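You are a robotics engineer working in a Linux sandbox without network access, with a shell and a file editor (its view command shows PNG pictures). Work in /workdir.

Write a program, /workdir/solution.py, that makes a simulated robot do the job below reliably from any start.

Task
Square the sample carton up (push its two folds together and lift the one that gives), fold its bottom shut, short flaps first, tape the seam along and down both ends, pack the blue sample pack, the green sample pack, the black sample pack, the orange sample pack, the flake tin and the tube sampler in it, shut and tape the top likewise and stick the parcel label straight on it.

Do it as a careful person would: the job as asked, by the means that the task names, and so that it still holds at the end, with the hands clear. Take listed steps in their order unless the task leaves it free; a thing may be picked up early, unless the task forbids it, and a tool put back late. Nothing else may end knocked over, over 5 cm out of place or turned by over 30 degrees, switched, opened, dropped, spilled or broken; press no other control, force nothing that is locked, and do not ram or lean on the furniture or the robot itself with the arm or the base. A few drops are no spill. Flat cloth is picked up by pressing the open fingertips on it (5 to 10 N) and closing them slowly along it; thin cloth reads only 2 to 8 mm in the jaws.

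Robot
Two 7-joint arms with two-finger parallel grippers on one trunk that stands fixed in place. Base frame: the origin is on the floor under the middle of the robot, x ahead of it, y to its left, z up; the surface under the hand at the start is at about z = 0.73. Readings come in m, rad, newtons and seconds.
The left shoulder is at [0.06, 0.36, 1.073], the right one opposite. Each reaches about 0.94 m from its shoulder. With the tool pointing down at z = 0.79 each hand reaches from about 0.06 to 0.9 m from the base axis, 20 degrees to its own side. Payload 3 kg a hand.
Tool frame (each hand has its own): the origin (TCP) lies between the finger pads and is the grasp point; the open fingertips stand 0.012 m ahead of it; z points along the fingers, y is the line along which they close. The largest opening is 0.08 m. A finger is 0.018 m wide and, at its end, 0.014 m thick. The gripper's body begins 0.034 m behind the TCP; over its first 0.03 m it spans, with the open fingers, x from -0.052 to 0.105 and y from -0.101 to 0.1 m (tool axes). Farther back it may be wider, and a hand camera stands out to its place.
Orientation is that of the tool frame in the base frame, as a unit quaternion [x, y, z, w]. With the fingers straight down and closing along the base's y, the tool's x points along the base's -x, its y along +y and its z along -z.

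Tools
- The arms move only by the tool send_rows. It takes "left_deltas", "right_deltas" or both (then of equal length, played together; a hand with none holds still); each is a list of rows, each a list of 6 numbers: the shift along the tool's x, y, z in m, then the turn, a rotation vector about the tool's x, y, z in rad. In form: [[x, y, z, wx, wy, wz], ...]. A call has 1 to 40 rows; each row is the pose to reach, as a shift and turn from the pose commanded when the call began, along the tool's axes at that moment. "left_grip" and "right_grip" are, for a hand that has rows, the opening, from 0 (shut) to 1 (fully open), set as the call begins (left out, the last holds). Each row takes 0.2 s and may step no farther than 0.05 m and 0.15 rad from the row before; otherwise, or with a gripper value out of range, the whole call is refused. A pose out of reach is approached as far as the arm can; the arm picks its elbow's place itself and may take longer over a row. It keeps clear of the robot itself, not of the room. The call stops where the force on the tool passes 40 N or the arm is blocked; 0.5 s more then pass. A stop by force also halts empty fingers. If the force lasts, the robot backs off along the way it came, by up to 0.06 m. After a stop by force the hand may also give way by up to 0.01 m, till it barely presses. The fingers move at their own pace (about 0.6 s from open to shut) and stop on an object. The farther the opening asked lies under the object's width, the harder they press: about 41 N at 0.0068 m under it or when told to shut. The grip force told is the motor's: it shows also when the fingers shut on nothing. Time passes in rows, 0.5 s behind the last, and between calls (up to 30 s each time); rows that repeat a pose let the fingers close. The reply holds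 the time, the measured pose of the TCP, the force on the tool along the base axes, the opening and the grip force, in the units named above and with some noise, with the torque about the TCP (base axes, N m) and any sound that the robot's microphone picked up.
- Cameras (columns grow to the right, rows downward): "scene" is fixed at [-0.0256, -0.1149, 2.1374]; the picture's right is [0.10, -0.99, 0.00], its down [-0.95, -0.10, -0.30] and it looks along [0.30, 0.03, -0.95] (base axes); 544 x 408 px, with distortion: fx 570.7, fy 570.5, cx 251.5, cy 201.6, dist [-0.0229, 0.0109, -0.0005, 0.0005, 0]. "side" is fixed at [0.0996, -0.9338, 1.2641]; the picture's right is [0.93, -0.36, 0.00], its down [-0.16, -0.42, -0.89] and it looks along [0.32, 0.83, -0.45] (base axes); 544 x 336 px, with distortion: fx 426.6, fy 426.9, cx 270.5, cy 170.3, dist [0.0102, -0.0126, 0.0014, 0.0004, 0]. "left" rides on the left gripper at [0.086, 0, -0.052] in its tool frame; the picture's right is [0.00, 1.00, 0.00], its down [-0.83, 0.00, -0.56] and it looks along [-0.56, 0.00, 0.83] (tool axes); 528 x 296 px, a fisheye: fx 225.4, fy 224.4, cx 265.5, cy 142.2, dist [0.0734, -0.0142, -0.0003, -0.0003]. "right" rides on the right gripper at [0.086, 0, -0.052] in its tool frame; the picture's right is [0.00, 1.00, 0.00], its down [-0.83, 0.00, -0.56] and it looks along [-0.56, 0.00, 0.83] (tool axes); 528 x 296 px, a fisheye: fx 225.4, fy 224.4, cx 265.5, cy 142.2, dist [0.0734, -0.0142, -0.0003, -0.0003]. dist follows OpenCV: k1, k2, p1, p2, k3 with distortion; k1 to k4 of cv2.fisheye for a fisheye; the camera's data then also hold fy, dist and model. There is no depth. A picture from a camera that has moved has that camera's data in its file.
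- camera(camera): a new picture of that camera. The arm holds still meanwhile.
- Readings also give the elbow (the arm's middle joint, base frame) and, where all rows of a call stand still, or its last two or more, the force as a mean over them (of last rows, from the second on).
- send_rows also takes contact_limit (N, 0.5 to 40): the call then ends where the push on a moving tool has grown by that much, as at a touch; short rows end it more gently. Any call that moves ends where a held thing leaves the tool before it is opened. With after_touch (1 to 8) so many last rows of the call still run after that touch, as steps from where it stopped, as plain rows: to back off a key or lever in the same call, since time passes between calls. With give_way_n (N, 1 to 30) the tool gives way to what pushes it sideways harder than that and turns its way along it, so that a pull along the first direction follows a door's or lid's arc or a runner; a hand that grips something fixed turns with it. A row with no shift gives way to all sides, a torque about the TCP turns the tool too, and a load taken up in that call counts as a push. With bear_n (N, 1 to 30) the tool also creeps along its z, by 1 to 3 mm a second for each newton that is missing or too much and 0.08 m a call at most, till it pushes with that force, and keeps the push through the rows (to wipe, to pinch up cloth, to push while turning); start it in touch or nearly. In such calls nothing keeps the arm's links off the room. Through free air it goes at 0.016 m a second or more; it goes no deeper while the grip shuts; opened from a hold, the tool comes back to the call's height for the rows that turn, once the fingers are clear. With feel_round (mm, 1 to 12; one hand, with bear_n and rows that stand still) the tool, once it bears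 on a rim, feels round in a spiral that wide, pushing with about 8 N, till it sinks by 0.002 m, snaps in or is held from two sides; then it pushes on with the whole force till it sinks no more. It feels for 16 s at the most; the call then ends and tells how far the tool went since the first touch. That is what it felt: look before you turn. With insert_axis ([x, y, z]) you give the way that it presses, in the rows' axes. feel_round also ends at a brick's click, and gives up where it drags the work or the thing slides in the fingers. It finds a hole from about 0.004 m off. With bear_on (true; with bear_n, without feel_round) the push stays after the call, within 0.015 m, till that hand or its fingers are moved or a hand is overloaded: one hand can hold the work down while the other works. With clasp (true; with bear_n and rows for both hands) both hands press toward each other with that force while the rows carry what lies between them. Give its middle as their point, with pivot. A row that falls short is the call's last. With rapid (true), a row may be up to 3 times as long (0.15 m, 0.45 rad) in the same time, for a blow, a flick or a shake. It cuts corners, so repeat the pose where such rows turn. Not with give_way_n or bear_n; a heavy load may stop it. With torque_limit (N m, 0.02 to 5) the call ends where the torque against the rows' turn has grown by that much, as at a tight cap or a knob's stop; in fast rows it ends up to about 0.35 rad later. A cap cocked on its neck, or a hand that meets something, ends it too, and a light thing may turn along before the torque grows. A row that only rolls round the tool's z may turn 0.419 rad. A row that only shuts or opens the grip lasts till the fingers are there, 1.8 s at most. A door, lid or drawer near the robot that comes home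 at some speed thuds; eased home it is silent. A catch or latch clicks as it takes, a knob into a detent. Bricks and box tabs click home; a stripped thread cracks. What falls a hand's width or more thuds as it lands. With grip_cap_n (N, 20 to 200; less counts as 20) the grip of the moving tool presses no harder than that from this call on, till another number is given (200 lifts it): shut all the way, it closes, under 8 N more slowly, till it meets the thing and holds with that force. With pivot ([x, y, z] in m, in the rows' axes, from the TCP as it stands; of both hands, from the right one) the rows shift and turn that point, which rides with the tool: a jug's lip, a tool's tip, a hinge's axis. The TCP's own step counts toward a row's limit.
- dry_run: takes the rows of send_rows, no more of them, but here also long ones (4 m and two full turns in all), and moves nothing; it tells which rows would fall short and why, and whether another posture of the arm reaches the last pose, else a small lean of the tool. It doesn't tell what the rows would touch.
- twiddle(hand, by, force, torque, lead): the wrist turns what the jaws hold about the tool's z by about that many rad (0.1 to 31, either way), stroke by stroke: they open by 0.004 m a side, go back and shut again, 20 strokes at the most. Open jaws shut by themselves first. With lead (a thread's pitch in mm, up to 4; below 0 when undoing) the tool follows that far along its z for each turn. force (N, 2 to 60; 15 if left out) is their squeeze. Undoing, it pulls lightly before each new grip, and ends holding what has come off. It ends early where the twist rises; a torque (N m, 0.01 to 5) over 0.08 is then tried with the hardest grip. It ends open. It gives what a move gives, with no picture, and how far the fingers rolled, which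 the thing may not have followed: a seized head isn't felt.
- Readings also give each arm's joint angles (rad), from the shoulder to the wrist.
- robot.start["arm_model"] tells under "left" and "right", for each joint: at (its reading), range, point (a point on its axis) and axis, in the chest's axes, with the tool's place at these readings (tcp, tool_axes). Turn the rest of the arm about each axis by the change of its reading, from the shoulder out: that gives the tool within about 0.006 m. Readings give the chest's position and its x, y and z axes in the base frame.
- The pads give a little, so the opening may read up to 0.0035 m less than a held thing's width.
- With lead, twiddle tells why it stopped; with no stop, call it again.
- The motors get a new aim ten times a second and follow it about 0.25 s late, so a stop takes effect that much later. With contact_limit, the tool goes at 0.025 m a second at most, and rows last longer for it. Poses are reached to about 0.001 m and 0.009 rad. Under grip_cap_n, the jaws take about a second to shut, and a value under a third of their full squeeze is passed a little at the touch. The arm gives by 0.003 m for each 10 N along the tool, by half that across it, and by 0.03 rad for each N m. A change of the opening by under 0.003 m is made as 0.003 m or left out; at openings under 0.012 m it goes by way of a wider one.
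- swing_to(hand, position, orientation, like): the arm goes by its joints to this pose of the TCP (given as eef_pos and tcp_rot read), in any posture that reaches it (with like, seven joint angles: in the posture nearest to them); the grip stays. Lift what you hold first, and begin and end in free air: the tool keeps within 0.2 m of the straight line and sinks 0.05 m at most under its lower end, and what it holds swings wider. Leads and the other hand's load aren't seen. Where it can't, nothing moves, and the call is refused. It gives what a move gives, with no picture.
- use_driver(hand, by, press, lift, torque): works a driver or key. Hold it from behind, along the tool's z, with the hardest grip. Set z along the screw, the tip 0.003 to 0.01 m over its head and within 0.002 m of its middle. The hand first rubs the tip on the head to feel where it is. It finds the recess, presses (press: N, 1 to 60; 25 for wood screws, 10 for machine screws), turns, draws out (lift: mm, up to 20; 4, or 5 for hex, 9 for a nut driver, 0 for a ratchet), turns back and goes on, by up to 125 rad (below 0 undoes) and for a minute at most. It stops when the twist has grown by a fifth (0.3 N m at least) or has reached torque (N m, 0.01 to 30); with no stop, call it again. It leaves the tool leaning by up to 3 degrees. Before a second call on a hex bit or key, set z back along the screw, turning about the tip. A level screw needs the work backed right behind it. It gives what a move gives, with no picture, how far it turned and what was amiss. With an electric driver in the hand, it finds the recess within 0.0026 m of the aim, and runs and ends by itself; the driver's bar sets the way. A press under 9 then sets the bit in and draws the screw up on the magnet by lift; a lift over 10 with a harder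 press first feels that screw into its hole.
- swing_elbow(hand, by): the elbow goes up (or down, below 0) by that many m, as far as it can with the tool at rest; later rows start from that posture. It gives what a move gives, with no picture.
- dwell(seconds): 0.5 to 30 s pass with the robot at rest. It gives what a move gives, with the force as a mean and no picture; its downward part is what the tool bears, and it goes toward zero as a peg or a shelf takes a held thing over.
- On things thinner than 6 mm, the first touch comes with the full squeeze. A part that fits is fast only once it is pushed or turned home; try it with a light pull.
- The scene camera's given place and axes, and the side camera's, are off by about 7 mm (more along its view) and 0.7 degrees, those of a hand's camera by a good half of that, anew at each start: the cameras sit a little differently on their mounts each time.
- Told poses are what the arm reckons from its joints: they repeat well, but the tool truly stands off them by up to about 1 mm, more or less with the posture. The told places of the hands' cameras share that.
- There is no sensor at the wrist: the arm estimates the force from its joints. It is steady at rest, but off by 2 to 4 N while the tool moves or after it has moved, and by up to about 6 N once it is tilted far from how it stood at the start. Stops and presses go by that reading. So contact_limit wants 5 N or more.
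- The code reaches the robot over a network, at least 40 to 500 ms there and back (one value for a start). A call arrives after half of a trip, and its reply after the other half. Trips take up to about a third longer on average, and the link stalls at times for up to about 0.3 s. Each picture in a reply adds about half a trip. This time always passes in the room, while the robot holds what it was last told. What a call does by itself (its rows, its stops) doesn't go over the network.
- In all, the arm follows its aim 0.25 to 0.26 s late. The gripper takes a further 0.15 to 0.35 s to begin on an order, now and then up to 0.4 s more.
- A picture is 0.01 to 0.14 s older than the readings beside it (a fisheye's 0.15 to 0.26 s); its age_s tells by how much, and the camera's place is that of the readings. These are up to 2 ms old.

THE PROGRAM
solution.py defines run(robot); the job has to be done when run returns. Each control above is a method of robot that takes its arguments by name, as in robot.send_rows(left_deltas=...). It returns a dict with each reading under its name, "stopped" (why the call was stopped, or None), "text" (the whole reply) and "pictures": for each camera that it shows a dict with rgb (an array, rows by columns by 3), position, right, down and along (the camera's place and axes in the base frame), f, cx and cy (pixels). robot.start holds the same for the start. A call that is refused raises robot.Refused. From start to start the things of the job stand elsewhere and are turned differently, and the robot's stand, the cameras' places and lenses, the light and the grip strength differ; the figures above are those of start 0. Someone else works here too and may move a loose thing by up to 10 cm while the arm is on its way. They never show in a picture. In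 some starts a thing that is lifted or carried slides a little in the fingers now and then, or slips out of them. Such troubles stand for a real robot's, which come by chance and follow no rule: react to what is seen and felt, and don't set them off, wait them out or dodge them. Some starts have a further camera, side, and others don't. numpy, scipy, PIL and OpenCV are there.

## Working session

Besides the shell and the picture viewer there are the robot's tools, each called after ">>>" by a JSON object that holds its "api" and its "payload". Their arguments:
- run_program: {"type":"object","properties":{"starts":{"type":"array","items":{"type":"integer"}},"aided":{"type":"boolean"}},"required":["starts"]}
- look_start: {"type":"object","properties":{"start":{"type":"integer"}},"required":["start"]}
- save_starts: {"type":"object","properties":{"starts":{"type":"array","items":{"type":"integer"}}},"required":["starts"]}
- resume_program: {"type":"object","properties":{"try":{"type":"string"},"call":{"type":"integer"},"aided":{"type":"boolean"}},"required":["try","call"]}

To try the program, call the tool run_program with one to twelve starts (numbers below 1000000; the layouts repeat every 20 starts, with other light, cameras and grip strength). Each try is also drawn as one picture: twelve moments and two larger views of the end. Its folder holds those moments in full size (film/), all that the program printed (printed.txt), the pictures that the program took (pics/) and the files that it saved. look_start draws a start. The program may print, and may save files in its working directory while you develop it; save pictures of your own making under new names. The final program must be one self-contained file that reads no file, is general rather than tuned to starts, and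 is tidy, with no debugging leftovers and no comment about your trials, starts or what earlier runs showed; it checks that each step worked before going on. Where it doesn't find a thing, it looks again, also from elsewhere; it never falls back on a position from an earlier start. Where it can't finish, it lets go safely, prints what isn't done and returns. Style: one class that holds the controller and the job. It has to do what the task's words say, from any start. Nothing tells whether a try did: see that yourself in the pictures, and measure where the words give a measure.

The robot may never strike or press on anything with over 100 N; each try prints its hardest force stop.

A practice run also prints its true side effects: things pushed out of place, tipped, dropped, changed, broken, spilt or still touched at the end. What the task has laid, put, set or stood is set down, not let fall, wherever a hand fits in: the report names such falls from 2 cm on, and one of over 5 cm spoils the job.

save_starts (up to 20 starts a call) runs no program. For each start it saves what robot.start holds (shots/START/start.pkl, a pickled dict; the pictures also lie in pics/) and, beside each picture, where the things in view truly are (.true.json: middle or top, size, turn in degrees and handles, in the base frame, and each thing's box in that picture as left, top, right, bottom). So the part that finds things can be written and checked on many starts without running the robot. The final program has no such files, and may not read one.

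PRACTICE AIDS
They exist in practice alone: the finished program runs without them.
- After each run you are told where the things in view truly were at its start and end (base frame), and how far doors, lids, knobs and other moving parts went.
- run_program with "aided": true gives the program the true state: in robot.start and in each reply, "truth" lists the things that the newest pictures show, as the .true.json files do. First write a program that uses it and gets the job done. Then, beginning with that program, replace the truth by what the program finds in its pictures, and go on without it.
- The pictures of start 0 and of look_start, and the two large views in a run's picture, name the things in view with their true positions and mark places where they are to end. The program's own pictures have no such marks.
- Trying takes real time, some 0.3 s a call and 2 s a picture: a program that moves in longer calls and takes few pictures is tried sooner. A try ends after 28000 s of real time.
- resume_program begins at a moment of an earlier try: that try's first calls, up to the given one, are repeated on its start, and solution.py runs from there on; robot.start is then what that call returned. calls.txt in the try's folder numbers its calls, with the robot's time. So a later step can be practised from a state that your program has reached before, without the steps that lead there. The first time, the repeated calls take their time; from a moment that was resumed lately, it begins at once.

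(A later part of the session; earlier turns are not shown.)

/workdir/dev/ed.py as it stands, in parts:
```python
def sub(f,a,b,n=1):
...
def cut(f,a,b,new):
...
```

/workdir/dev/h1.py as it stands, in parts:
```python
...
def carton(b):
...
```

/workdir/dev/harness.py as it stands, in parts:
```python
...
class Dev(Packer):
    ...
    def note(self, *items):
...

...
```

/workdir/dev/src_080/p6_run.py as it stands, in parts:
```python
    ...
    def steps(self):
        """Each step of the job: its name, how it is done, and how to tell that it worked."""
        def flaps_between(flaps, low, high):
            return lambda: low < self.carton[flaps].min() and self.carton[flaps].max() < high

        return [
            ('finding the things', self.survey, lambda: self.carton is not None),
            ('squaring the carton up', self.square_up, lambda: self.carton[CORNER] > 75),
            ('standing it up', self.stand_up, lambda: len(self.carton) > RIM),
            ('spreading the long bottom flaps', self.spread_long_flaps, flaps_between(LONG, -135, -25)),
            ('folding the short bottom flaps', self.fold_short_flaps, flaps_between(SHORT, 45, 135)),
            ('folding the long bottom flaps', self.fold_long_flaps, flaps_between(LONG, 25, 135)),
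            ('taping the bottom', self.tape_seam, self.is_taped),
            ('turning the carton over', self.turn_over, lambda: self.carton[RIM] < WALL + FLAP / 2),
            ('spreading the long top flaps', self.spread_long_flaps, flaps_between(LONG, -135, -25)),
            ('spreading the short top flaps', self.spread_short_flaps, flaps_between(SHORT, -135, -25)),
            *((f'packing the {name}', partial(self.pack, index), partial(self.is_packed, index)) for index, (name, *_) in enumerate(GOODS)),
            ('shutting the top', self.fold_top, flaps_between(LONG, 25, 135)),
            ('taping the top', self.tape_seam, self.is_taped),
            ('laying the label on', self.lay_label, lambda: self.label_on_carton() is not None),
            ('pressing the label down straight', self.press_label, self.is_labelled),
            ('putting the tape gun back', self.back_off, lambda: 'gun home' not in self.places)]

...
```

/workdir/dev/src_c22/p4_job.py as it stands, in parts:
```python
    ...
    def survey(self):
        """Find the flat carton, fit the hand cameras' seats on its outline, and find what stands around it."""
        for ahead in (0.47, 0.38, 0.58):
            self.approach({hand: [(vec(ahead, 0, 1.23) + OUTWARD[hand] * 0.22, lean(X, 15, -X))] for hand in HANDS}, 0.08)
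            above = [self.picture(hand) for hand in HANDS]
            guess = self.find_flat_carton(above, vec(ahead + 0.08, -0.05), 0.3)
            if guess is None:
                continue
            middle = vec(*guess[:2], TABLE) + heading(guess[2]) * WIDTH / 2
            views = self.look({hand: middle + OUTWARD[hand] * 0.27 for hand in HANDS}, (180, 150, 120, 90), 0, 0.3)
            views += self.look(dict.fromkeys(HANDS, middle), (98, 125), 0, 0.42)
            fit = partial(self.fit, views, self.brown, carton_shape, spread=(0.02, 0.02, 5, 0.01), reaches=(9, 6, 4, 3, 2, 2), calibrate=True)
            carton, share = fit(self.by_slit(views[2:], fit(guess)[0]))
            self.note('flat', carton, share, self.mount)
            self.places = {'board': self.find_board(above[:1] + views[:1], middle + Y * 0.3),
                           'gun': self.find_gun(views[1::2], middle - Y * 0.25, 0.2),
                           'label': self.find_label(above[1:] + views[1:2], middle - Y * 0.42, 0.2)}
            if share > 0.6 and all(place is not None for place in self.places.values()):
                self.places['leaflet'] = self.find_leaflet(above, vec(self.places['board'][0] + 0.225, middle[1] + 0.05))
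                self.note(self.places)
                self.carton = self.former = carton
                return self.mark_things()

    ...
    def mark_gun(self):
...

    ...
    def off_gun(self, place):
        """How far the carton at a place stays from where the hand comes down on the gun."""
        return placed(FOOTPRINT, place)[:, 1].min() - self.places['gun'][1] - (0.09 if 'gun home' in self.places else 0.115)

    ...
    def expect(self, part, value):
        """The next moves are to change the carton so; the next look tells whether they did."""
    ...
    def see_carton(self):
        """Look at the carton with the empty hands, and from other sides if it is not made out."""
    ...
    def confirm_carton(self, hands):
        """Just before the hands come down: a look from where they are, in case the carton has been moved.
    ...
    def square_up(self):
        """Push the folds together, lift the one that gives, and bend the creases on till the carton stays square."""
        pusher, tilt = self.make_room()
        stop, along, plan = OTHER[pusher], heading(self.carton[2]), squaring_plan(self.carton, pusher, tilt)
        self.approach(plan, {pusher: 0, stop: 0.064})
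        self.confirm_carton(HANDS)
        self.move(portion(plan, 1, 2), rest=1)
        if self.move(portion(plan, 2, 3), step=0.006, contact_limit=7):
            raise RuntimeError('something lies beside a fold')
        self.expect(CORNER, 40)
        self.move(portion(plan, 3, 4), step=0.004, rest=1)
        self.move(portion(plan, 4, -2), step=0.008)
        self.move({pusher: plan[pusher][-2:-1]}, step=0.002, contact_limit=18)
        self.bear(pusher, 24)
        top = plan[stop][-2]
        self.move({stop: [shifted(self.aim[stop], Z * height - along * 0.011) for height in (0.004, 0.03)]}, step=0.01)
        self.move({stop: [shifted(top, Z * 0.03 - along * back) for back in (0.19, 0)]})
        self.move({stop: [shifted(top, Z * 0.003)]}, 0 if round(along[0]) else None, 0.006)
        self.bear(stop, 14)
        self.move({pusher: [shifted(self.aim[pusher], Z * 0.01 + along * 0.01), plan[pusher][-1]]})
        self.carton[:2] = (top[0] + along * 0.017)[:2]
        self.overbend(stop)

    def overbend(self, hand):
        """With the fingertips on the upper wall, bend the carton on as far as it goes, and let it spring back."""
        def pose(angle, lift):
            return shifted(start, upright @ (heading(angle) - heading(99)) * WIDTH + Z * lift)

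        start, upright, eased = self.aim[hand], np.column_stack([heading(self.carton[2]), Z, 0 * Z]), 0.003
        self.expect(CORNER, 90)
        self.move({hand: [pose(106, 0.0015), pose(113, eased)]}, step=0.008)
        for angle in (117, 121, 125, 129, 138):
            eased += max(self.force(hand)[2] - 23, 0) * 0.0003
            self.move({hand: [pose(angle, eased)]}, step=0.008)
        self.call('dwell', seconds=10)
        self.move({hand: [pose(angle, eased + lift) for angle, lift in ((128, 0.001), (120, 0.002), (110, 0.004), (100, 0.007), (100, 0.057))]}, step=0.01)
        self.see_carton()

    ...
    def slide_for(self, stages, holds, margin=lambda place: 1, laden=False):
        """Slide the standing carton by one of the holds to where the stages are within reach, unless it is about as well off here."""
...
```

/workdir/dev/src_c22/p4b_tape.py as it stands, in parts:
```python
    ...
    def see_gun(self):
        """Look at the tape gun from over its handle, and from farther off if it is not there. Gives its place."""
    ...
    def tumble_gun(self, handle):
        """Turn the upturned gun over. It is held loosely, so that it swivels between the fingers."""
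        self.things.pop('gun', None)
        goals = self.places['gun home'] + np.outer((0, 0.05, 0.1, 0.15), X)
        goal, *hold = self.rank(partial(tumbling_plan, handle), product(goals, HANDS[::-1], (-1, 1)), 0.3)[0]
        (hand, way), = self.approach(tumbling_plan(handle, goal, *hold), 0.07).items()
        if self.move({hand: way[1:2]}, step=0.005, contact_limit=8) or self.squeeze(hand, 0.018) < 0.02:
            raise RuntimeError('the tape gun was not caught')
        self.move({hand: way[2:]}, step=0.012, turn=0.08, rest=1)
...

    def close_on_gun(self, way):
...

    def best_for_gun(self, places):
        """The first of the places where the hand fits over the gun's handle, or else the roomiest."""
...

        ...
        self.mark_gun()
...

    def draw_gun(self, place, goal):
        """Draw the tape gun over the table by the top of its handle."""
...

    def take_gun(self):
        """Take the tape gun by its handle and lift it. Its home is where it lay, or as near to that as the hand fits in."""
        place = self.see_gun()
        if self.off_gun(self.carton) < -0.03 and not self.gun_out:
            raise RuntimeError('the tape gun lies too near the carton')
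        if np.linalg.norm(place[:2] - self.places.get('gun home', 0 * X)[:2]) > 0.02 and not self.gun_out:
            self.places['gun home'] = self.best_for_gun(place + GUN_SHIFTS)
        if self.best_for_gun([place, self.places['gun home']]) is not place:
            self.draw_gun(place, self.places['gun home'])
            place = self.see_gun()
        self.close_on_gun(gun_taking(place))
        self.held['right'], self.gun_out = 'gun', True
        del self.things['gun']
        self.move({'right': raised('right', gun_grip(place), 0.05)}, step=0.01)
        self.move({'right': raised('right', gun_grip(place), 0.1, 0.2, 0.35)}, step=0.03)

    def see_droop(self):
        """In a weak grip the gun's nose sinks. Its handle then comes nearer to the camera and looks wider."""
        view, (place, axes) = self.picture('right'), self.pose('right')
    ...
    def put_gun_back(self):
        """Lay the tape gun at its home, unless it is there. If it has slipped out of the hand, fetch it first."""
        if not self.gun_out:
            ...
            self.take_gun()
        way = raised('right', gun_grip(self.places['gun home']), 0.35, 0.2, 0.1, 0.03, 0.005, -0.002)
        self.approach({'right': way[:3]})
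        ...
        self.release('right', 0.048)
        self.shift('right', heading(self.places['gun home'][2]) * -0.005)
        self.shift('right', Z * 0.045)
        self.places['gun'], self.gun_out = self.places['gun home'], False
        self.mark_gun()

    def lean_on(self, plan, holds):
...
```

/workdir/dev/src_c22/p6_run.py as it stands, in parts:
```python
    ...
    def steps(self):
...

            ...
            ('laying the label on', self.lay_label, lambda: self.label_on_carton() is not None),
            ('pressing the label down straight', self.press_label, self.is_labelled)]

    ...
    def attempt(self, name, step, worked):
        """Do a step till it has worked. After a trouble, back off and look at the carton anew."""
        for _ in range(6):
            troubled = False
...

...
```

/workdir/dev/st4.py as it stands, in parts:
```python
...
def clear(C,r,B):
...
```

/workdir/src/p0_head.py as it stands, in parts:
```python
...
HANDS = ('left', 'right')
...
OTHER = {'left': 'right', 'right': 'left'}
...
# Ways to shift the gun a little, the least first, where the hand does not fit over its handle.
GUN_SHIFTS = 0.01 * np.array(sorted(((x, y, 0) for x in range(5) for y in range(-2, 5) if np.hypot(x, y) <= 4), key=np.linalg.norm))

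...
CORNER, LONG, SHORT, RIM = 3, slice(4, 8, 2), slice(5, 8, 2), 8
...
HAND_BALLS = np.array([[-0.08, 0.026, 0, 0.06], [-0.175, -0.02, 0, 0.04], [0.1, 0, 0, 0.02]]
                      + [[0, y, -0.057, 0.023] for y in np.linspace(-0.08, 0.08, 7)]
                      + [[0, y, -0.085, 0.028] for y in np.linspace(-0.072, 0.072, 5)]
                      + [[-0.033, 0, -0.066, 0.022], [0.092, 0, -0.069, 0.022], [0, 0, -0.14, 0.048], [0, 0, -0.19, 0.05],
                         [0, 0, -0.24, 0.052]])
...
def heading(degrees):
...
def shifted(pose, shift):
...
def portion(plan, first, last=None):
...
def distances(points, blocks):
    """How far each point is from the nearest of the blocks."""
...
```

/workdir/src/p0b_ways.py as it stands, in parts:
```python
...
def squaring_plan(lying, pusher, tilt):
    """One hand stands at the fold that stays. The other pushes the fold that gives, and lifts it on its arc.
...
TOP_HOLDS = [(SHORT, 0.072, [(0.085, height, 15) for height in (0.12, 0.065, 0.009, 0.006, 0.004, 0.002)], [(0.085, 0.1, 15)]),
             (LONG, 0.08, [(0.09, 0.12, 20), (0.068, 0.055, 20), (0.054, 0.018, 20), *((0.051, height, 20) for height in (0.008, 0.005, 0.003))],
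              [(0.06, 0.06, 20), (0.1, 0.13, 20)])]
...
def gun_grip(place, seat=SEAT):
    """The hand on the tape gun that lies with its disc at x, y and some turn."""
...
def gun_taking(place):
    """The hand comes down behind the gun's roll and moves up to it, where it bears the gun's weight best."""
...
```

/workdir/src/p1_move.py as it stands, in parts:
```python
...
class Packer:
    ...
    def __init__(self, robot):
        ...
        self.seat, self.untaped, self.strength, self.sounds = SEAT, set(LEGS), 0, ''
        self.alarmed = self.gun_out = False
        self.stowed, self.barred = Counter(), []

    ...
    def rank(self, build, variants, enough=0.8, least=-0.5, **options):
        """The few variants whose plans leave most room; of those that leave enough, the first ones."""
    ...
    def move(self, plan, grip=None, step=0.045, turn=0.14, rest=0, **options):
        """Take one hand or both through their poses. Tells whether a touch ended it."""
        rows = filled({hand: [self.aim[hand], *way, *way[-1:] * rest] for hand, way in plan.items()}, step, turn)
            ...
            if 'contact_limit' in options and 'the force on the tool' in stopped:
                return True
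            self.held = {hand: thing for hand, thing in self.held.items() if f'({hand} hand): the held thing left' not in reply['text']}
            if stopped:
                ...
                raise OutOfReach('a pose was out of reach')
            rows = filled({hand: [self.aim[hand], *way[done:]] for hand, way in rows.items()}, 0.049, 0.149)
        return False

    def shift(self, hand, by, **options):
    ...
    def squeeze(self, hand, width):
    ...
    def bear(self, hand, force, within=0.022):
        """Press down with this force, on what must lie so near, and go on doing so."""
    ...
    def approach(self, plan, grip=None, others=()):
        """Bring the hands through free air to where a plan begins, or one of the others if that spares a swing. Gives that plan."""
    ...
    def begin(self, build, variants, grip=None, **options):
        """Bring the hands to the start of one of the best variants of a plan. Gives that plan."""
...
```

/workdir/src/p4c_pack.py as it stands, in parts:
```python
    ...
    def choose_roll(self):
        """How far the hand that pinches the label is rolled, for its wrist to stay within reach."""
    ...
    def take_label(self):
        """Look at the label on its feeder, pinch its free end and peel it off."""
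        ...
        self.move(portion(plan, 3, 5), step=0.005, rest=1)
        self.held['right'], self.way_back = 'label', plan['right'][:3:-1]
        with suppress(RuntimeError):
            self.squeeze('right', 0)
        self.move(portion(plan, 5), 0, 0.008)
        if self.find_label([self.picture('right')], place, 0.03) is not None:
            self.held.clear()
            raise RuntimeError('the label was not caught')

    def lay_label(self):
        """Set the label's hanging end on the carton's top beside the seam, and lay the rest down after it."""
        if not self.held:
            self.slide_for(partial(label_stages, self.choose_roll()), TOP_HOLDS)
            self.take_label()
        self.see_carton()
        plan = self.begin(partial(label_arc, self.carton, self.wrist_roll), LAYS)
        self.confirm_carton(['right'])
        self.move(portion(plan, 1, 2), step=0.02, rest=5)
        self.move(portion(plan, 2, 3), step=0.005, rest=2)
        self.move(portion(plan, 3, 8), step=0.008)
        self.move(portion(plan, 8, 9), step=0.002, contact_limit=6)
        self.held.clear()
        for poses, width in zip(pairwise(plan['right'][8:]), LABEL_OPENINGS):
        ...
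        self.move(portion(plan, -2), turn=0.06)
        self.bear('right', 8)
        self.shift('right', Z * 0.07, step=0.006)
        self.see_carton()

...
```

```bash
cd /workdir; sed -n '/==== 17 /,/==== 18 /p' runs/089_start145/log.txt | grep "^pitch\|^places\|TROUBLE\|NOT W\|roll<\|turn_round\|^tape\|^droop" | grep -v picture | cut -c1-250 | sed 's/ l p\[[^o]*o0.0[0-9]*//; s/right hand out of reach, approached as far as the arm can/OOR/; s/M\[[^]]*\]//' | cut -c1-150 | awk '!/turn_round/ || !(n++%8)' | head -70; echo; sed -n '/==== 17 /,$p' runs/089_start142/log.txt | grep "^pitch\|^places\|TROUBLE\|NOT W\|roll<\|turn_round\|^tape\|^droop" | cut -c1-330 | sed 's/ l p\[[^o]*o0.0[0-9]*//; s/right hand out of reach, approached as far as the arm can/OOR/; s/M\[[^]]*\]//' | cut -c1-200; sed -n 95,130p src/p0b_ways.py | head -5; sed -n '/^def stroke/,/^def pressing/p' src/p0b_ways.py; grep -n "^FAR_END\|^SEAM\|^NEAR_EDGE\|^CUT\|^GUN_AWAY" -A1 src/*.py | cut -c1-200
```

```text
places 224 [ 0.4164 -0.1202 20.    ] 0.017
pitch 38.0 38
places 224 [ 0.4164 -0.1202 20.    ] 0.017
places 224 [ 0.4194 -0.1223 19.4928] 0.211
droop 0.027 0.14
#498 1081s roll<feel_roller<tape_seam  r p[ 0.5912 -0.062   1.0355] F[-0.8 -4.5 -4.3] o0.0219 g31  
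#499 1083s roll<roll_on_wall<tape_seam  r p[ 0.5938 -0.0602  0.947 ] F[-2.6 -3.6 -3.3] o0.0219 g31  
#500 1085s roll<roll_on_wall<tape_seam  r p[ 0.5641 -0.0718  0.949 ] F[ 4.6 -1.5 -5.9] o0.0220 g31  heard: rip
#501 1088s roll<roll_on_wall<tape_seam  r p[ 0.5607 -0.0727  1.0037] F[ 4.9 -0.6 -4.2] o0.0222 g31  heard: snap, rip, rip
#502 1091s roll<tape_seam  r p[ 0.5355 -0.0815  1.0207] F[ 1.7 -3.9 -2.5] o0.0220 g31  heard: rip
#503 1093s roll<tape_seam  r p[ 0.4933 -0.0956  1.0228] F[ 0.8 -2.4  5.4] o0.0220 g31  heard: rip
#508 1111s roll<tape_seam  r p[ 0.2726 -0.1747  0.993 ] F[-0.7 -1.3  5.9] o0.0223 g31  heard: rip, rip, rip, rip, rip
#509 1113s roll<tape_seam  r p[ 0.2395 -0.1862  0.9884] F[-1.1 -3.2  1.8] o0.0223 g31  heard: rip
#514 1125s roll<tape_seam  r p[ 0.2235 -0.192   0.9863] F[ 0.4 -3.   4. ] o0.0223 g31  OOR: row 8 (row 8: the arm would m
#515 1126s roll<tape_seam  r p[ 0.2235 -0.192   0.9862] F[ 0.3 -2.7  4.4] o0.0223 g31  OOR: row 1 (row 1: the arm would m
#516 1126s roll<tape_seam  r p[ 0.2235 -0.192   0.9862] F[ 0.3 -3.   4.3] o0.0223 g31  OOR: row 1 (row 1: joint 4 at its 
#517 1127s roll<tape_seam  r p[ 0.2235 -0.192   0.9862] F[ 0.1 -2.9  4.4] o0.0223 g31  OOR: row 1 (row 1: the arm would m
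TROUBLE taping the top a pose was out of reach
NOT WORKED taping the top
#538 1174s work<turn_round<tape_seam  r p[ 0.4452 -0.189   0.8998] F[1.6 0.7 0.7] o0.0799 
#553 1203s work<turn_round<tape_seam  r p[ 0.4741 -0.1412  0.8488] F[ 0.1 -1.4  2.6] o0.0798 
#584 1258s work<turn_round<tape_seam  r p[ 0.4013 -0.2328  0.8486] F[0.5 0.9 2.5] o0.0719 
#598 1283s work<turn_round<tape_seam  r p[ 0.5064 -0.1868  0.9453] F[ 2.   0.  -0.9] o0.0719 
places 224 [ 0.3914 -0.0702 30.    ] -0.008
pitch 38 38
places 224 [ 0.3914 -0.0702 30.    ] -0.008
places 224 [ 0.3914 -0.0702 30.    ] -0.006
places 224 [ 0.3914 -0.0702 30.    ] -0.006
places 224 [ 0.3933 -0.0705 30.469 ] 0.535
droop 0.026 -1.132
#685 1474s roll<feel_roller<tape_seam  r p[0.5489 0.0231 1.0368] F[-1.3 -4.2 -5.1] o0.0219 g31  
#686 1476s roll<roll_on_wall<tape_seam  r p[0.5522 0.0253 0.9475] F[-1.1 -2.8 -4.8] o0.0219 g31  
#687 1478s roll<roll_on_wall<tape_seam  r p[0.5252 0.0088 0.9506] F[ 5.1  1.4 -4.1] o0.0220 g31  heard: rip
#688 1481s roll<roll_on_wall<tape_seam  r p[0.5219 0.0072 1.0049] F[ 3.1 -0.8 -5.9] o0.0222 g31  heard: snap, rip, rip
#689 1484s roll<tape_seam  r p[ 0.4986 -0.0065  1.0223] F[ 0.5 -2.1 -2.2] o0.0220 g31  heard: rip
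#690 1486s roll<tape_seam  r p[ 0.4598 -0.0287  1.0241] F[ 0.8 -3.1  4.7] o0.0220 g31  heard: rip
#694 1504s roll<tape_seam  r p[ 0.2563 -0.1479  0.9939] F[-0.6 -3.3  6.4] o0.0223 g31  heard: rip, rip, rip, rip, rip
#695 1505s roll<tape_seam  r p[ 0.2261 -0.1657  0.9886] F[ 1.  -3.8  3.8] o0.0223 g31  heard: rip
#700 1520s roll<tape_seam  r p[ 0.1877 -0.1885  0.976 ] F[-1.  -4.4 -5.3] o0.0219 g31  heard: rip
#701 1521s roll<roll_on_wall<tape_seam  r p[ 0.1836 -0.1907  0.9635] F[-0.3 -2.6 -6.2] o0.0219 g31  
#702 1523s roll<roll_on_wall<tape_seam  r p[ 0.194  -0.1835  0.9693] F[-6.  -5.9 -5.9] o0.0229 g31  heard: rip
#703 1525s roll<roll_on_wall<tape_seam  r p[ 0.1883 -0.1873  0.9149] F[-6.2 -5.7 -4.4] o0.0234 g32  heard: rip, snap, rip
#704 1526s roll<tape_seam  r p[ 0.186  -0.1887  0.9123] F[-1.6 -6.  -5. ] o0.0234 g31  
#705 1528s roll<tape_seam  r p[ 0.2045 -0.1779  0.9298] F[-6.  -8.  -0.9] o0.0234 g31  heard: snap
#706 1529s roll<tape_seam  r p[ 0.1853 -0.1899  0.9317] F[ 0.7 -2.7 -6.9] o0.0234 g31  
#707 1530s roll<tape_seam  r p[ 0.1916 -0.187   0.9882] F[ 9.2  2.9 -9.9] o0.0230 g31  OOR: row 3 (row 3: the arm would m
TROUBLE taping the top a pose was out of reach
tape [0.29 0.29 0.28 0.27 0.28 0.28 0.28 0.3  0.31 0.32 0.34 0.35 0.39 0.42 0.43 0.46 0.47 0.5  0.48 0.47 0.53]

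places 193 [ 0.3991  0.028  -5.    ] 0.155
pitch 17.7 17.7
places 193 [ 0.3991  0.028  -5.    ] 0.155
places 193 [ 0.4009  0.0251 -5.6184] 0.439
droop 0.046 12.647
#691 1559s roll<feel_roller<tape_seam  r p[0.5828 0.0144 1.0437] F[ 2.5  0.  -0.3] o0.0220 g22  
#692 1561s roll<roll_on_wall<tape_seam  r p[0.5865 0.0143 0.9542] F[ 2.6 -1.   0. ] o0.0220 g22  
#693 1564s roll<roll_on_wall<tape_seam  r p[0.5545 0.0167 0.9571] F[ 6.9 -0.5 -0.4] o0.0220 g23  
#694 1566s roll<roll_on_wall<tape_seam  r p[0.5499 0.0166 1.011 ] F[ 6.5  0.7 -1.3] o0.0224 g22  
#695 1568s roll<roll_on_wall<tape_seam  r p[0.5828 0.0146 1.011 ] F[ 2.4 -0.2 -0.3] o0.0220 g22  
#696 1570s roll<roll_on_wall<tape_seam  r p[0.5821 0.0146 0.9544] F[ 3.1  0.  -1. ] o0.0220 g22  
#697 1572s roll<roll_on_wall<tape_seam  r p[0.5502 0.0166 0.957 ] F[ 7.1  0.2 -1.5] o0.0227 g22  
#698 1575s roll<roll_on_wall<tape_seam  r p[0.546  0.0167 1.0105] F[ 6.4 -0.2 -1.9] o0.0227 g22  
#699 1577s roll<roll_on_wall<tape_seam  r p[0.579  0.0144 1.011 ] F[ 2.4  0.3 -1.4] o0.0220 g22  
#700 1579s roll<roll_on_wall<tape_seam  r p[0.5778 0.015  0.9549] F[ 2.6  0.7 -1.5] o0.0220 g22  
#701 1581s roll<roll_on_wall<tape_seam  r p[0.546  0.0173 0.957 ] F[ 9.  -0.3 -1. ] o0.0227 g22  
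#702 1584s roll<roll_on_wall<tape_seam  r p[0.5427 0.0172 1.0113] F[ 5.7 -1.5 -0.9] o0.0231 g21  
#703 1587s roll<tape_seam  r p[0.5148 0.0207 1.0287] F[ 5.5 -0.3  1.8] o0.0227 g22  heard: rip
#704 1590s roll<tape_seam  r p[0.4696 0.0239 1.0309] F[ 5.  -1.2  8.8] o0.0245 g21  
#708 1606s roll<tape_seam  r p[0.2386 0.0439 0.9984] F[5.1 0.6 4. ] o0.0234 g22  heard: rip, rip, rip, rip, rip
#709 1607s roll<tape_seam  r p[0.2257 0.0457 0.9987] F[ 2.1  0.5 10.6] o0.0231 g22  OOR: row 3 (row 3: joint 5 at its end (1 is at the shoulder); short by 0.005 m and 0.0 rad) / heard: rip
#710 1608s roll<tape_seam  r p[0.2246 0.0454 0.9979] F[2.9 0.  8.7] o0.0231 g22  OOR: row 1 (row 1: joint 5 at its end (1 is at the shoulder); short by 0.011 m and 0.0 rad)
#711 1609s roll<tape_seam  r p[0.2238 0.0457 0.9974] F[2.8 0.6 9.2] o0.0231 g22  OOR: row 1 (row 1: joint 5 at its end (1 is at the shoulder); short by 0.016 m and 0.0 rad)
TROUBLE taping the top a pose was out of reach
def long_flap_stages(rim, along, across, end, side, holder):
    """One hand, open, comes down on both short flaps while the other still keeps its own down by the hinge.

    That holder is tilted, to bear on the stack with the tin and spare the tube. The other hand then shuts the long
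    flap that faces it, and the holder the one on its own side.
def stroke(rim, along, points, seat=SEAT):
    """The right hand with the tape gun: the roller's place along the seam, its height over the rim, the gun's pitch."""
    way = []
    for ahead, height, pitch in points:
        gun = spin(np.cross(Z, along), pitch) @ np.column_stack([along, Z, np.cross(along, Z)])
        way.append((rim + along * ahead + Z * height + gun @ (seat[0] - ROLLER), gun @ seat[1]))
    return way


def rolling(*contacts):
    """Points of a stroke at which the roller presses on the carton. The wrist gives mostly across the gun."""
    points = []
    for ahead, height, normal, pitch, force in contacts:
        out, soft = heading(normal)[:2], heading(80 - pitch)[:2]
        points.append((*vec(ahead, height) + out * (0.0125 - 0.00025 * force) - soft * (soft @ out) * 0.00115 * force, pitch))
    return points


END = LENGTH / 2 + CARD
FAR_END = [(0.15, 0.1, 85), (0.152, -0.058, 90)] + rolling(
    (END, -0.058, 0, 90, 9), (END, -0.004, 0, 89, 9), (END - 0.001, 0, 30, 87, 8), (END - 0.003, 0.002, 60, 85, 10),
    (END - 0.005, CARD, 90, 82, 12), (0.085, CARD, 90, 77, 13))
SEAM = rolling((0.02, CARD, 90, 57, 14), (-0.09, CARD, 90, 46, 13))
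NEAR_EDGE = rolling((0.005 - END, CARD, 90, 44, 11), (0.003 - END, 0.002, 120, 43, 4)) + [(-0.134, 0.003, 43)]
CUT = rolling(*((-END, -0.056, 180, pitch, 8) for pitch in (38, 47, 50, 53, 56)))
GUN_AWAY = [(-0.15, -0.05, 48), (-0.155, 0.1, 55)]


def near_end(pitch):
    return [(-0.136, -0.008, pitch + 4)] + rolling((-END, -0.008, 180, pitch + 4, 10), (-END, -0.056, 180, pitch, 12.5))


def whole_stroke(rim, along, pitch):
    return {'right': stroke(rim, along, [*FAR_END[:2], FAR_END[-1], *near_end(pitch)[::2], CUT[2], *GUN_AWAY])}


def leaving(pose, away):
    """The left hand rises off the carton and goes aside."""
    return [shifted(pose, shift) for shift in (Z * 0.03, Z * 0.08 + away * 0.08, Z * 0.15 + Y * 0.2)]


def far_end_plan(rim, along, turn, tilt, camera):
    """The left hand comes down on the near end and leaves again, while the gun goes up the far end."""
    high, low = pressing(rim - along * 0.075, spin(Z, turn) @ along, tilt, camera)
    return {'left': [high, low, low, low, *leaving(low, np.cross(Z, along) - along * 0.7)[1:]],
            'right': stroke(rim, along, itemgetter(0, 1, 4, 7, 7, 7)(FAR_END))}


def near_end_plan(rim, along, pitch, turn, tilt, camera):
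    """The left hand comes down on the far end and leaves again, while the gun goes down the near end."""
    high, low = pressing(rim + along * 0.07 + np.cross(Z, along) * 0.035, spin(Z, turn) @ along, tilt, camera)
    return {'left': [high, low, low, low, *leaving(low, np.cross(Z, along))[1:]],
            'right': stroke(rim, along, [SEAM[-1], SEAM[-1], near_end(pitch)[-1], CUT[2], GUN_AWAY[1], GUN_AWAY[1]])}


def clasp_pose(point, out, up, tilt):
    """A hand whose open fingertips stand on the wall that faces out, leaning about their edge toward up."""
    axes = frame(-out * np.cos(np.radians(tilt)) - up * np.sin(np.radians(tilt)), -up)
    edge = 0.009 * np.sign(tilt)
    return point + up * edge - axes @ vec(-edge, 0, TIP), axes


def turn_over_plan(foot, out):
    """Both hands clasp the carton between its long walls, the left at out, and roll it over."""
    steps = [(0, CLASP + 0.1, 0.04), (0, CLASP, 0.025), (0, CLASP, 0.008), (0, CLASP, 0)]
    for angle in range(0, 181, 15):
        cosine, sine = np.cos(np.radians(angle)), np.sin(np.radians(angle))
        lowest = max(CLASP * cosine, (CLASP - WALL - FLAP) * cosine) + END * sine
        steps.append((angle, max(lowest + 0.02, 0.19 * min(angle, 180 - angle, 60) / 60), 0))
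    steps += [(180, WALL + FLAP + CARD - CLASP + lift, gap) for lift, gap in ((0, 0), (0, 0.025), (0.16, 0.04))]
    return {hand: [clasp_pose(foot + Z * height + out * (WIDTH / 2 + CARD + gap) * side, out * side, spin(out, angle) @ Z,
                              np.interp(angle, (30, 150), (10, -13)))
                   for angle, height, gap in steps] for hand, side in zip(HANDS, (1, -1))}


def stand_up_plan(lying, goal, hand, slant, camera, flip=0):
    """A hand pinches the lying carton by its upper bottom flap, tips it upright and sets it down at the goal."""
    run, foot = heading(lying[2]), vec(*goal[:2], TABLE)
    axis, corner = np.cross(Z, run), np.radians(lying[3])
    middle = vec(*lying[:2], TABLE + CARD) + (run * np.cos(corner) + Z * np.sin(corner)) * WIDTH / 2
    tip = 2 * middle - vec(*lying[:2], TABLE + CARD / 2) - axis * (WALL / 2 + FLAP)
    pinch = (tip + axis * 0.013, frame(spin(Z, slant) @ axis, run * camera))
    yaw = wrap(goal[2] - lying[2] + flip)
    way = [shifted(pinch, -axis * 0.035 + Z * 0.1), shifted(pinch, -axis * 0.035), pinch]
    for tipped, height, part in ((0, 0.11, 0), (30, 0.17, 0), (60, 0.19, 0.2), (90, 0.18, 0.5), (90, 0.16, 1), (90, 0.1315, 1)):
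        place = middle + (foot - middle) * part
        way.append(carried(pinch, middle, spin(Z, yaw * part) @ spin(run, -tipped), vec(*place[:2], TABLE + height) - middle))
    return {hand: way}


def gripping(point, camera):
    """A hand over one of the goods, its camera raised so far that it clears the carton's wall later."""
    return at_tips(point, lean(-camera, 20, camera))


def packing_way(place, index, side):
    """A hand lowers one of the goods on its stack, leaning so that it clears that end of the carton.

    The two stacks grow by turns. Over the second the hand leans less, to clear the first.
    """
    (_, width, height), second, (foot, along, across) = GOODS[index][1], index % 2, axes_at(place, 0)
    out, camera, level = along * (1 - 2 * second), across * side, 2 * CARD + PACK[2] * (index // 2)
    tilt = spin(np.cross(out, Z), 20 if second else 24)
    edge = foot + camera * 0.004 + out * ((0.039 if second else 0.045) - width / 2) + Z * (level + 0.002)
    pose = carried(gripping(edge + out * width / 2 + Z * (height - BITE), camera), edge, tilt, 0)
    return [shifted(pose, -out * aside + Z * lift) for aside, lift in ((0.018, 0.22 - level), (0.012, 0.06), (0.005, 0.02), (0, 0))]


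def label_pinch(place, roll):
    """The right hand slips a finger under the label's free end and lifts that end; shut, it then peels the label off."""
    forward = heading(place[2])
    end = vec(*place[:2], TABLE + FEEDER) - forward * LABEL[0] / 2
    axes = lean(-forward, 35, np.cross(Z, forward)) @ spin(Y, roll)
    steps = ((0, -0.05, 0.08), (-0.004, 0, 0.0265), (0.0164, 0, -0.0025), (0.0218, 0, -0.0025),
             (0.027, 0, 0.018), (0.028, 0, 0.04), (0.03, 0, 0.07), (0.06, 0, 0.17))
    return {'right': [at_tips(end + spin(Z, place[2]) @ step, axes) for step in steps]}


def label_arc(place, roll, end, side):
    """The right hand sets the hanging label's far end down on the carton, beside the seam, and swings the rest about it.

    In the last poses it opens and leans over: the finger on the glue stays, and the other comes down on the label.
    """
    top, along, across = axes_at(place, LOW_RIM + CARD)
    spot, along = top + across * side * LABEL_ASIDE, along * end
    axis, end = np.cross(Z, along), spot + along * LABEL[0] / 2 + (Z * 0.94 - along * 0.34) * 0.02
    steps = ((76, 0.1), (76, 0.02), (76, -0.002), (62, -0.001), (48, -0.001), (34, -0.001), (20, -0.001), (8, -0.001), (0, -0.002))
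    tips = [(end + spin(axis, angle) @ along * -0.076 + Z * lift, 20) for angle, lift in steps]
    tips += [(tips[-1][0] + spin(axis, -tilt) @ along * width / 2, tilt)
             for width, tilt in (*product(LABEL_OPENINGS, [20]), *product(LABEL_OPENINGS[-1:], (4, -12)))]
    return {'right': [at_tips(point, lean(-along, tilt, axis) @ spin(Y, roll)) for point, tilt in tips]}


# Stages of the job at a place of the carton: each is a list of plans, of which one has to be within reach.

def work_stages(rim, works, place):
    for work in works:
        yield work_plans(rim, [place], work)


def bottom_stages(lying, pinches, place):
    yield from work_stages(HIGH_RIM, (FOLD_SHORT, SPREAD_LONG, FOLD_LONG), place)
    yield [stand_up_plan(lying, place, *pinch) for pinch in pinches]


def taping_stages(height, pitch, place):
    rim, along, _ = axes_at(place, height)
    yield [whole_stroke(rim, along, pitch)]
    yield [far_end_plan(rim, along, *hold) for hold in FAR_END_HOLDS]
    yield [near_end_plan(rim, along, pitch, *hold) for hold in NEAR_END_HOLDS]


def turning_stages(place):
    foot, _, across = axes_at(place, 0)
    yield [{hand: way[:2] + way[4:-3:2] + way[-3:] for hand, way in turn_over_plan(foot, across * np.sign(across[1])).items()}]
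    yield work_plans(LOW_RIM, [place], SPREAD_LONG)


def packing_stages(place):
    for index in (0, 1):
        yield [{'left': packing_way(place, index, side)} for side in (1, -1)]


def top_stages(place):
    yield [folding_plan(*axes_at(place, LOW_RIM), *fold) for fold in FOLDS]


def label_stages(roll, place):
    yield [label_arc(place, roll, *lay) for lay in LAYS]


src/p0_head.py:61:FAR_END_HOLDS = [(180, 12, 1), (180, 12, -1), (180, 0, 1), (180, 0, -1), (180, 25, -1)]
src/p0_head.py-62-NEAR_END_HOLDS = list(product((90, 45), (25,), (1, -1)))
--
src/p0b_ways.py:186:FAR_END = [(0.15, 0.1, 85), (0.152, -0.058, 90)] + rolling(
src/p0b_ways.py-187-    (END, -0.058, 0, 90, 9), (END, -0.004, 0, 89, 9), (END - 0.001, 0, 30, 87, 8), (END - 0.003, 0.002, 60, 85, 10),
--
src/p0b_ways.py:189:SEAM = rolling((0.02, CARD, 90, 57, 14), (-0.09, CARD, 90, 46, 13))
src/p0b_ways.py:190:NEAR_EDGE = rolling((0.005 - END, CARD, 90, 44, 11), (0.003 - END, 0.002, 120, 43, 4)) + [(-0.134, 0.003, 43)]
src/p0b_ways.py:191:CUT = rolling(*((-END, -0.056, 180, pitch, 8) for pitch in (38, 47, 50, 53, 56)))
src/p0b_ways.py:192:GUN_AWAY = [(-0.15, -0.05, 48), (-0.155, 0.1, 55)]
src/p0b_ways.py-193-
```

```bash
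cd /workdir; cp -r src dev/src_c23; cat > /tmp/e1.py <<'EOF'
exec(open('/workdir/dev/ed.py').read())
sub('p0_head.py', "GUN_SHIFTS = 0.01 * np.array(sorted(((x, y, 0) for x in range(5) for y in range(-2, 5) if np.hypot(x, y) <= 4), key=np.linalg.norm))",
 "GUN_SHIFTS = 0.01 * np.array(sorted(product(range(7), range(-2, 11), [0]), key=np.linalg.norm))")
sub('p1_move.py', "        self.alarmed = self.gun_out = False\n        self.stowed, self.barred = Counter(), []",
 "        self.alarmed = self.gun_out = False\n        self.stowed, self.barred, self.leeway = Counter(), [], 0.004")
sub('p1_move.py', '"""Take one hand or both through their poses. Tells whether a touch ended it."""', '"""Take one hand or both through their poses. Gives the report of the touch that ended it, if any."""')
sub('p1_move.py', "                return True\n            self.held", "                return stopped\n            self.held")
sub('p1_move.py', "0.049, 0.149)\n        return False", "0.049, 0.149)\n        return ''")
sub('p4_job.py', "                self.note(self.places)\n", "                self.places['gun stand'] = self.places['gun'] + Y * 0.025\n                self.note(self.places)\n")
sub('p4_job.py', "self.places['gun'][1] - (0.09 if 'gun home' in self.places else 0.115)", "max(self.places['gun'][1], self.places['gun stand'][1]) - 0.09")
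cut('p4_job.py', "        stop, along, plan = OTHER[pusher]", "        self.expect(CORNER, 40)", '''        stop, along = OTHER[pusher], heading(self.carton[2])
        self.approach(squaring_plan(self.carton, pusher, tilt), {pusher: 0, stop: 0.064})
        self.confirm_carton(HANDS)
        for _ in range(3):
            plan = squaring_plan(self.carton, pusher, tilt)
            self.move(portion(plan, 1, 2), rest=1)
            touch = self.move(portion(plan, 2, 3), step=0.006, contact_limit=7)
            if not touch:
                break
            self.carton[:2] += along[:2] * (0.004 if f'({pusher} hand)' in touch else -0.004)
        else:
            raise RuntimeError('something lies beside a fold')
''')
sub('p4_job.py', "        self.bear(pusher, 24)\n", "        for force in (13, 24):\n            self.bear(pusher, force, 0.05)\n")
sub('p4_job.py', "(117, 121, 125, 129, 138)", "(117, 121, 125, 129, 133, 138)")
sub('p4b_tape.py', "goals = self.places['gun home']", "goals = self.places['gun stand']")
cut('p4b_tape.py', "    def best_for_gun(self, places):", "    def draw_gun(", '''    def best_for_gun(self, places, spare=0):
        """The first of the places where the hand fits over the gun's handle, clear of the feeder, or else the roomiest near one."""
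        def clears_feeder(place):
            at, axes = gun_grip(place)
            gaps = distances(at + HAND_BALLS[:, :3] @ axes.T, self.things['feeder']) - HAND_BALLS[:, 3]
            return gaps[3:].min() > self.leeway + spare

        del self.things['gun']
        best, = self.rank(lambda place: {'right': gun_taking(place)}, zip([*filter(clears_feeder, places)][:25] or places), 0.4, -9)[0]
        self.mark_gun()
        return best

''')
cut('p4b_tape.py', "    def take_gun(self):", "        self.held['right'], self.gun_out = 'gun', True", '''    def take_gun(self):
        """Take the tape gun by its handle and lift it. Its home is where it lay, its stand as near to that as the hand fits in."""
        known, place = self.places['gun'], self.see_gun()
        if not self.gun_out:
            if 'gun home' not in self.places or np.linalg.norm(place[:2] - known[:2]) > 0.02:
                self.places['gun home'] = place
            self.places['gun stand'] = self.best_for_gun(self.places['gun home'] + GUN_SHIFTS, 0.006)
            if self.off_gun(self.carton) < -0.022:
                raise RuntimeError('the tape gun lies too near the carton')
        if self.best_for_gun([place, self.places['gun stand']]) is not place:
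            self.draw_gun(place, self.places['gun stand'])
            place = self.see_gun()
        try:
            self.close_on_gun(gun_taking(place))
        except RuntimeError:
            self.leeway += 0.005
            raise
''')
sub('p4b_tape.py', '"""Lay the tape gun at its home, unless', '"""Lay the tape gun on its stand, unless')
sub('p4b_tape.py', "gun_grip(self.places['gun home']), 0.35", "gun_grip(self.places['gun stand']), 0.35")
sub('p4b_tape.py', "heading(self.places['gun home'][2])", "heading(self.places['gun stand'][2])")
sub('p4b_tape.py', """self.gun_out = self.places['gun home'], False
        self.mark_gun()
""", """self.gun_out = self.places['gun stand'], False
        self.mark_gun()

    def is_gun_home(self):
        return not self.gun_out and np.linalg.norm((self.places['gun'] - self.places['gun home'])[:2]) < 0.035

    def draw_gun_home(self):
        \"\"\"If the tape gun's stand is far from its home, draw it half the way back.\"\"\"
        self.put_gun_back()
        if not self.is_gun_home():
            place = self.see_gun()
            self.draw_gun(place, place + (self.places['gun home'] - place) * (0.5, 0.5, 0))
            self.see_gun()
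""")
sub('p6_run.py', "self.press_label, self.is_labelled)]", "self.press_label, self.is_labelled),\n            ('putting the tape gun back', self.draw_gun_home, self.is_gun_home)]")
sub('p6_run.py', "for _ in range(6):", "for _ in range(8):")
sub('p4c_pack.py', """        self.held['right'], self.way_back = 'label', plan['right'][:3:-1]
""", """        self.held['right'], self.way_back = 'label', plan['right'][:3:-1]
        del self.places['label']
""")
sub('p4c_pack.py', """            self.held.clear()
            raise RuntimeError('the label was not caught')""", """            self.held, self.places['label'] = {}, place
            raise RuntimeError('the label was not caught')""")
cut('p4c_pack.py', '''        """Set the label's hanging end on the carton''', "        self.see_carton()\n        plan = self.begin(partial(label_arc", '''        """Set the label's hanging end on the carton's top beside the seam, and lay the rest down after it.

        A label that has left its feeder but is not on the carton clings to a finger, and is pinched again.
        """
        if 'label' in self.places:
            self.slide_for(partial(label_stages, self.choose_roll()), TOP_HOLDS)
            self.take_label()
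        elif not self.held:
            self.held['right'] = 'label'
            self.squeeze('right', 0)
''')
sub('p4c_pack.py', "        self.move(portion(plan, 8, 9), step=0.002, contact_limit=6)\n", "        self.move({'right': [shifted(plan['right'][8], Z * -0.006)]}, step=0.002, contact_limit=6)\n")
sub('p4c_pack.py', "        self.bear('right', 8)\n        self.shift('right', Z * 0.07", "        self.bear('right', 12)\n        self.shift('right', Z * 0.07")
EOF
python3 /tmp/e1.py; cat dev/ed.py; grep -n "gun home\|gun stand" src/* | cut -c1-170; cat dev/build.py; grep -n "self.move(.*contact_limit" src/* | cut -c1-170
```

```text
def sub(f,a,b,n=1):
    f='/workdir/src/'+f+('' if f.endswith('.py') else '.py'); s=open(f).read(); assert s.count(a)>=1,(f,a); open(f,'w').write(s.replace(a,b) if n==0 else s.replace(a,b,n))
def cut(f,a,b,new):
    f='/workdir/src/'+f+('' if f.endswith('.py') else '.py'); s=open(f).read(); i=s.index(a); j=s.index(b,i+1) if b else len(s); open(f,'w').write(s[:i]+new+s[j:])
src/p4_job.py:23:                self.places['gun stand'] = self.places['gun'] + Y * 0.025
src/p4_job.py:71:        return placed(FOOTPRINT, place)[:, 1].min() - max(self.places['gun'][1], self.places['gun stand'][1]) - 0.09
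src/p4b_tape.py:24:        goals = self.places['gun stand'] + np.outer((0, 0.05, 0.1, 0.15), X)
src/p4b_tape.py:65:            if 'gun home' not in self.places or np.linalg.norm(place[:2] - known[:2]) > 0.02:
src/p4b_tape.py:66:                self.places['gun home'] = place
src/p4b_tape.py:67:            self.places['gun stand'] = self.best_for_gun(self.places['gun home'] + GUN_SHIFTS, 0.006)
src/p4b_tape.py:70:        if self.best_for_gun([place, self.places['gun stand']]) is not place:
src/p4b_tape.py:71:            self.draw_gun(place, self.places['gun stand'])
src/p4b_tape.py:100:        way = raised('right', gun_grip(self.places['gun stand']), 0.35, 0.2, 0.1, 0.03, 0.005, -0.002)
src/p4b_tape.py:105:        self.shift('right', heading(self.places['gun stand'][2]) * -0.005)
src/p4b_tape.py:107:        self.places['gun'], self.gun_out = self.places['gun stand'], False
src/p4b_tape.py:111:        return not self.gun_out and np.linalg.norm((self.places['gun'] - self.places['gun home'])[:2]) < 0.035
src/p4b_tape.py:118:            self.draw_gun(place, place + (self.places['gun home'] - place) * (0.5, 0.5, 0))
#!/usr/bin/env python3
# build.py [-r TRY CALL] step step ...   (no steps: final program)
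import sys,os,base64,py_compile
a=sys.argv[1:]; state=None
if a and a[0]=='-r':
    state=base64.b64encode(open('/workdir/runs/%s/state%03d.pkl'%(a[1],int(a[2])),'rb').read()).decode(); a=a[3:]
a=['job;'+'\n'+open(x[1:]).read() if x[0]=='@' else x for x in a]
src=''.join(open('/workdir/src/'+f).read() for f in sorted(os.listdir('/workdir/src')) if f.endswith('.py'))
if not a:
    import re
    src=re.sub(r'(?m)^ *self\.note\(.*\n','',src).replace('\n    def note(self, *items):\n        pass\n','')
    open('/workdir/solution.py','w').write(src+'\n\ndef run(robot):\n    Packer(robot).run()\n'); py_compile.compile('/workdir/solution.py',doraise=True); sys.exit()
src+=open('/workdir/dev/harness.py').read()+'\n\nMAXFAIL = '+os.environ.get('MF','3')+'\nSTEPS = %r\nSTATE = %r\n'%([s if '(' in s or s.startswith('job') else s+'()' for s in a],state)
open('/workdir/solution.py','w').write(src); py_compile.compile('/workdir/solution.py',doraise=True)
src/p4_job.py:180:            touch = self.move(portion(plan, 2, 3), step=0.006, contact_limit=7)
src/p4_job.py:189:        self.move({pusher: plan[pusher][-2:-1]}, step=0.002, contact_limit=18)
src/p4b_tape.py:27:        if self.move({hand: way[1:2]}, step=0.005, contact_limit=8) or self.squeeze(hand, 0.018) < 0.02:
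src/p4b_tape.py:36:        if self.move({'right': way[1:]}, step=0.005, contact_limit=8) or abs(self.squeeze('right', 0) - 0.022) > 0.004:
src/p4b_tape.py:103:        self.move({'right': way[4:]}, step=0.0016, contact_limit=7)
src/p4b_tape.py:165:        if not self.move({'right': [low]}, step=0.002, contact_limit=6):
src/p4c_pack.py:29:        self.move({hand: [top]}, step=0.002, contact_limit=5)
src/p4c_pack.py:68:            self.move({hand: way[1:2]}, step=0.005, contact_limit=8)
src/p4c_pack.py:97:        self.move({hand: way[2:]}, step=0.005, contact_limit=7)
src/p4c_pack.py:158:        self.move({'right': [shifted(plan['right'][8], Z * -0.006)]}, step=0.002, contact_limit=6)
src/p6_run.py:40:            self.move(portion(self.approach({hand: self.way_back}), 1), step=0.005, contact_limit=7)
```

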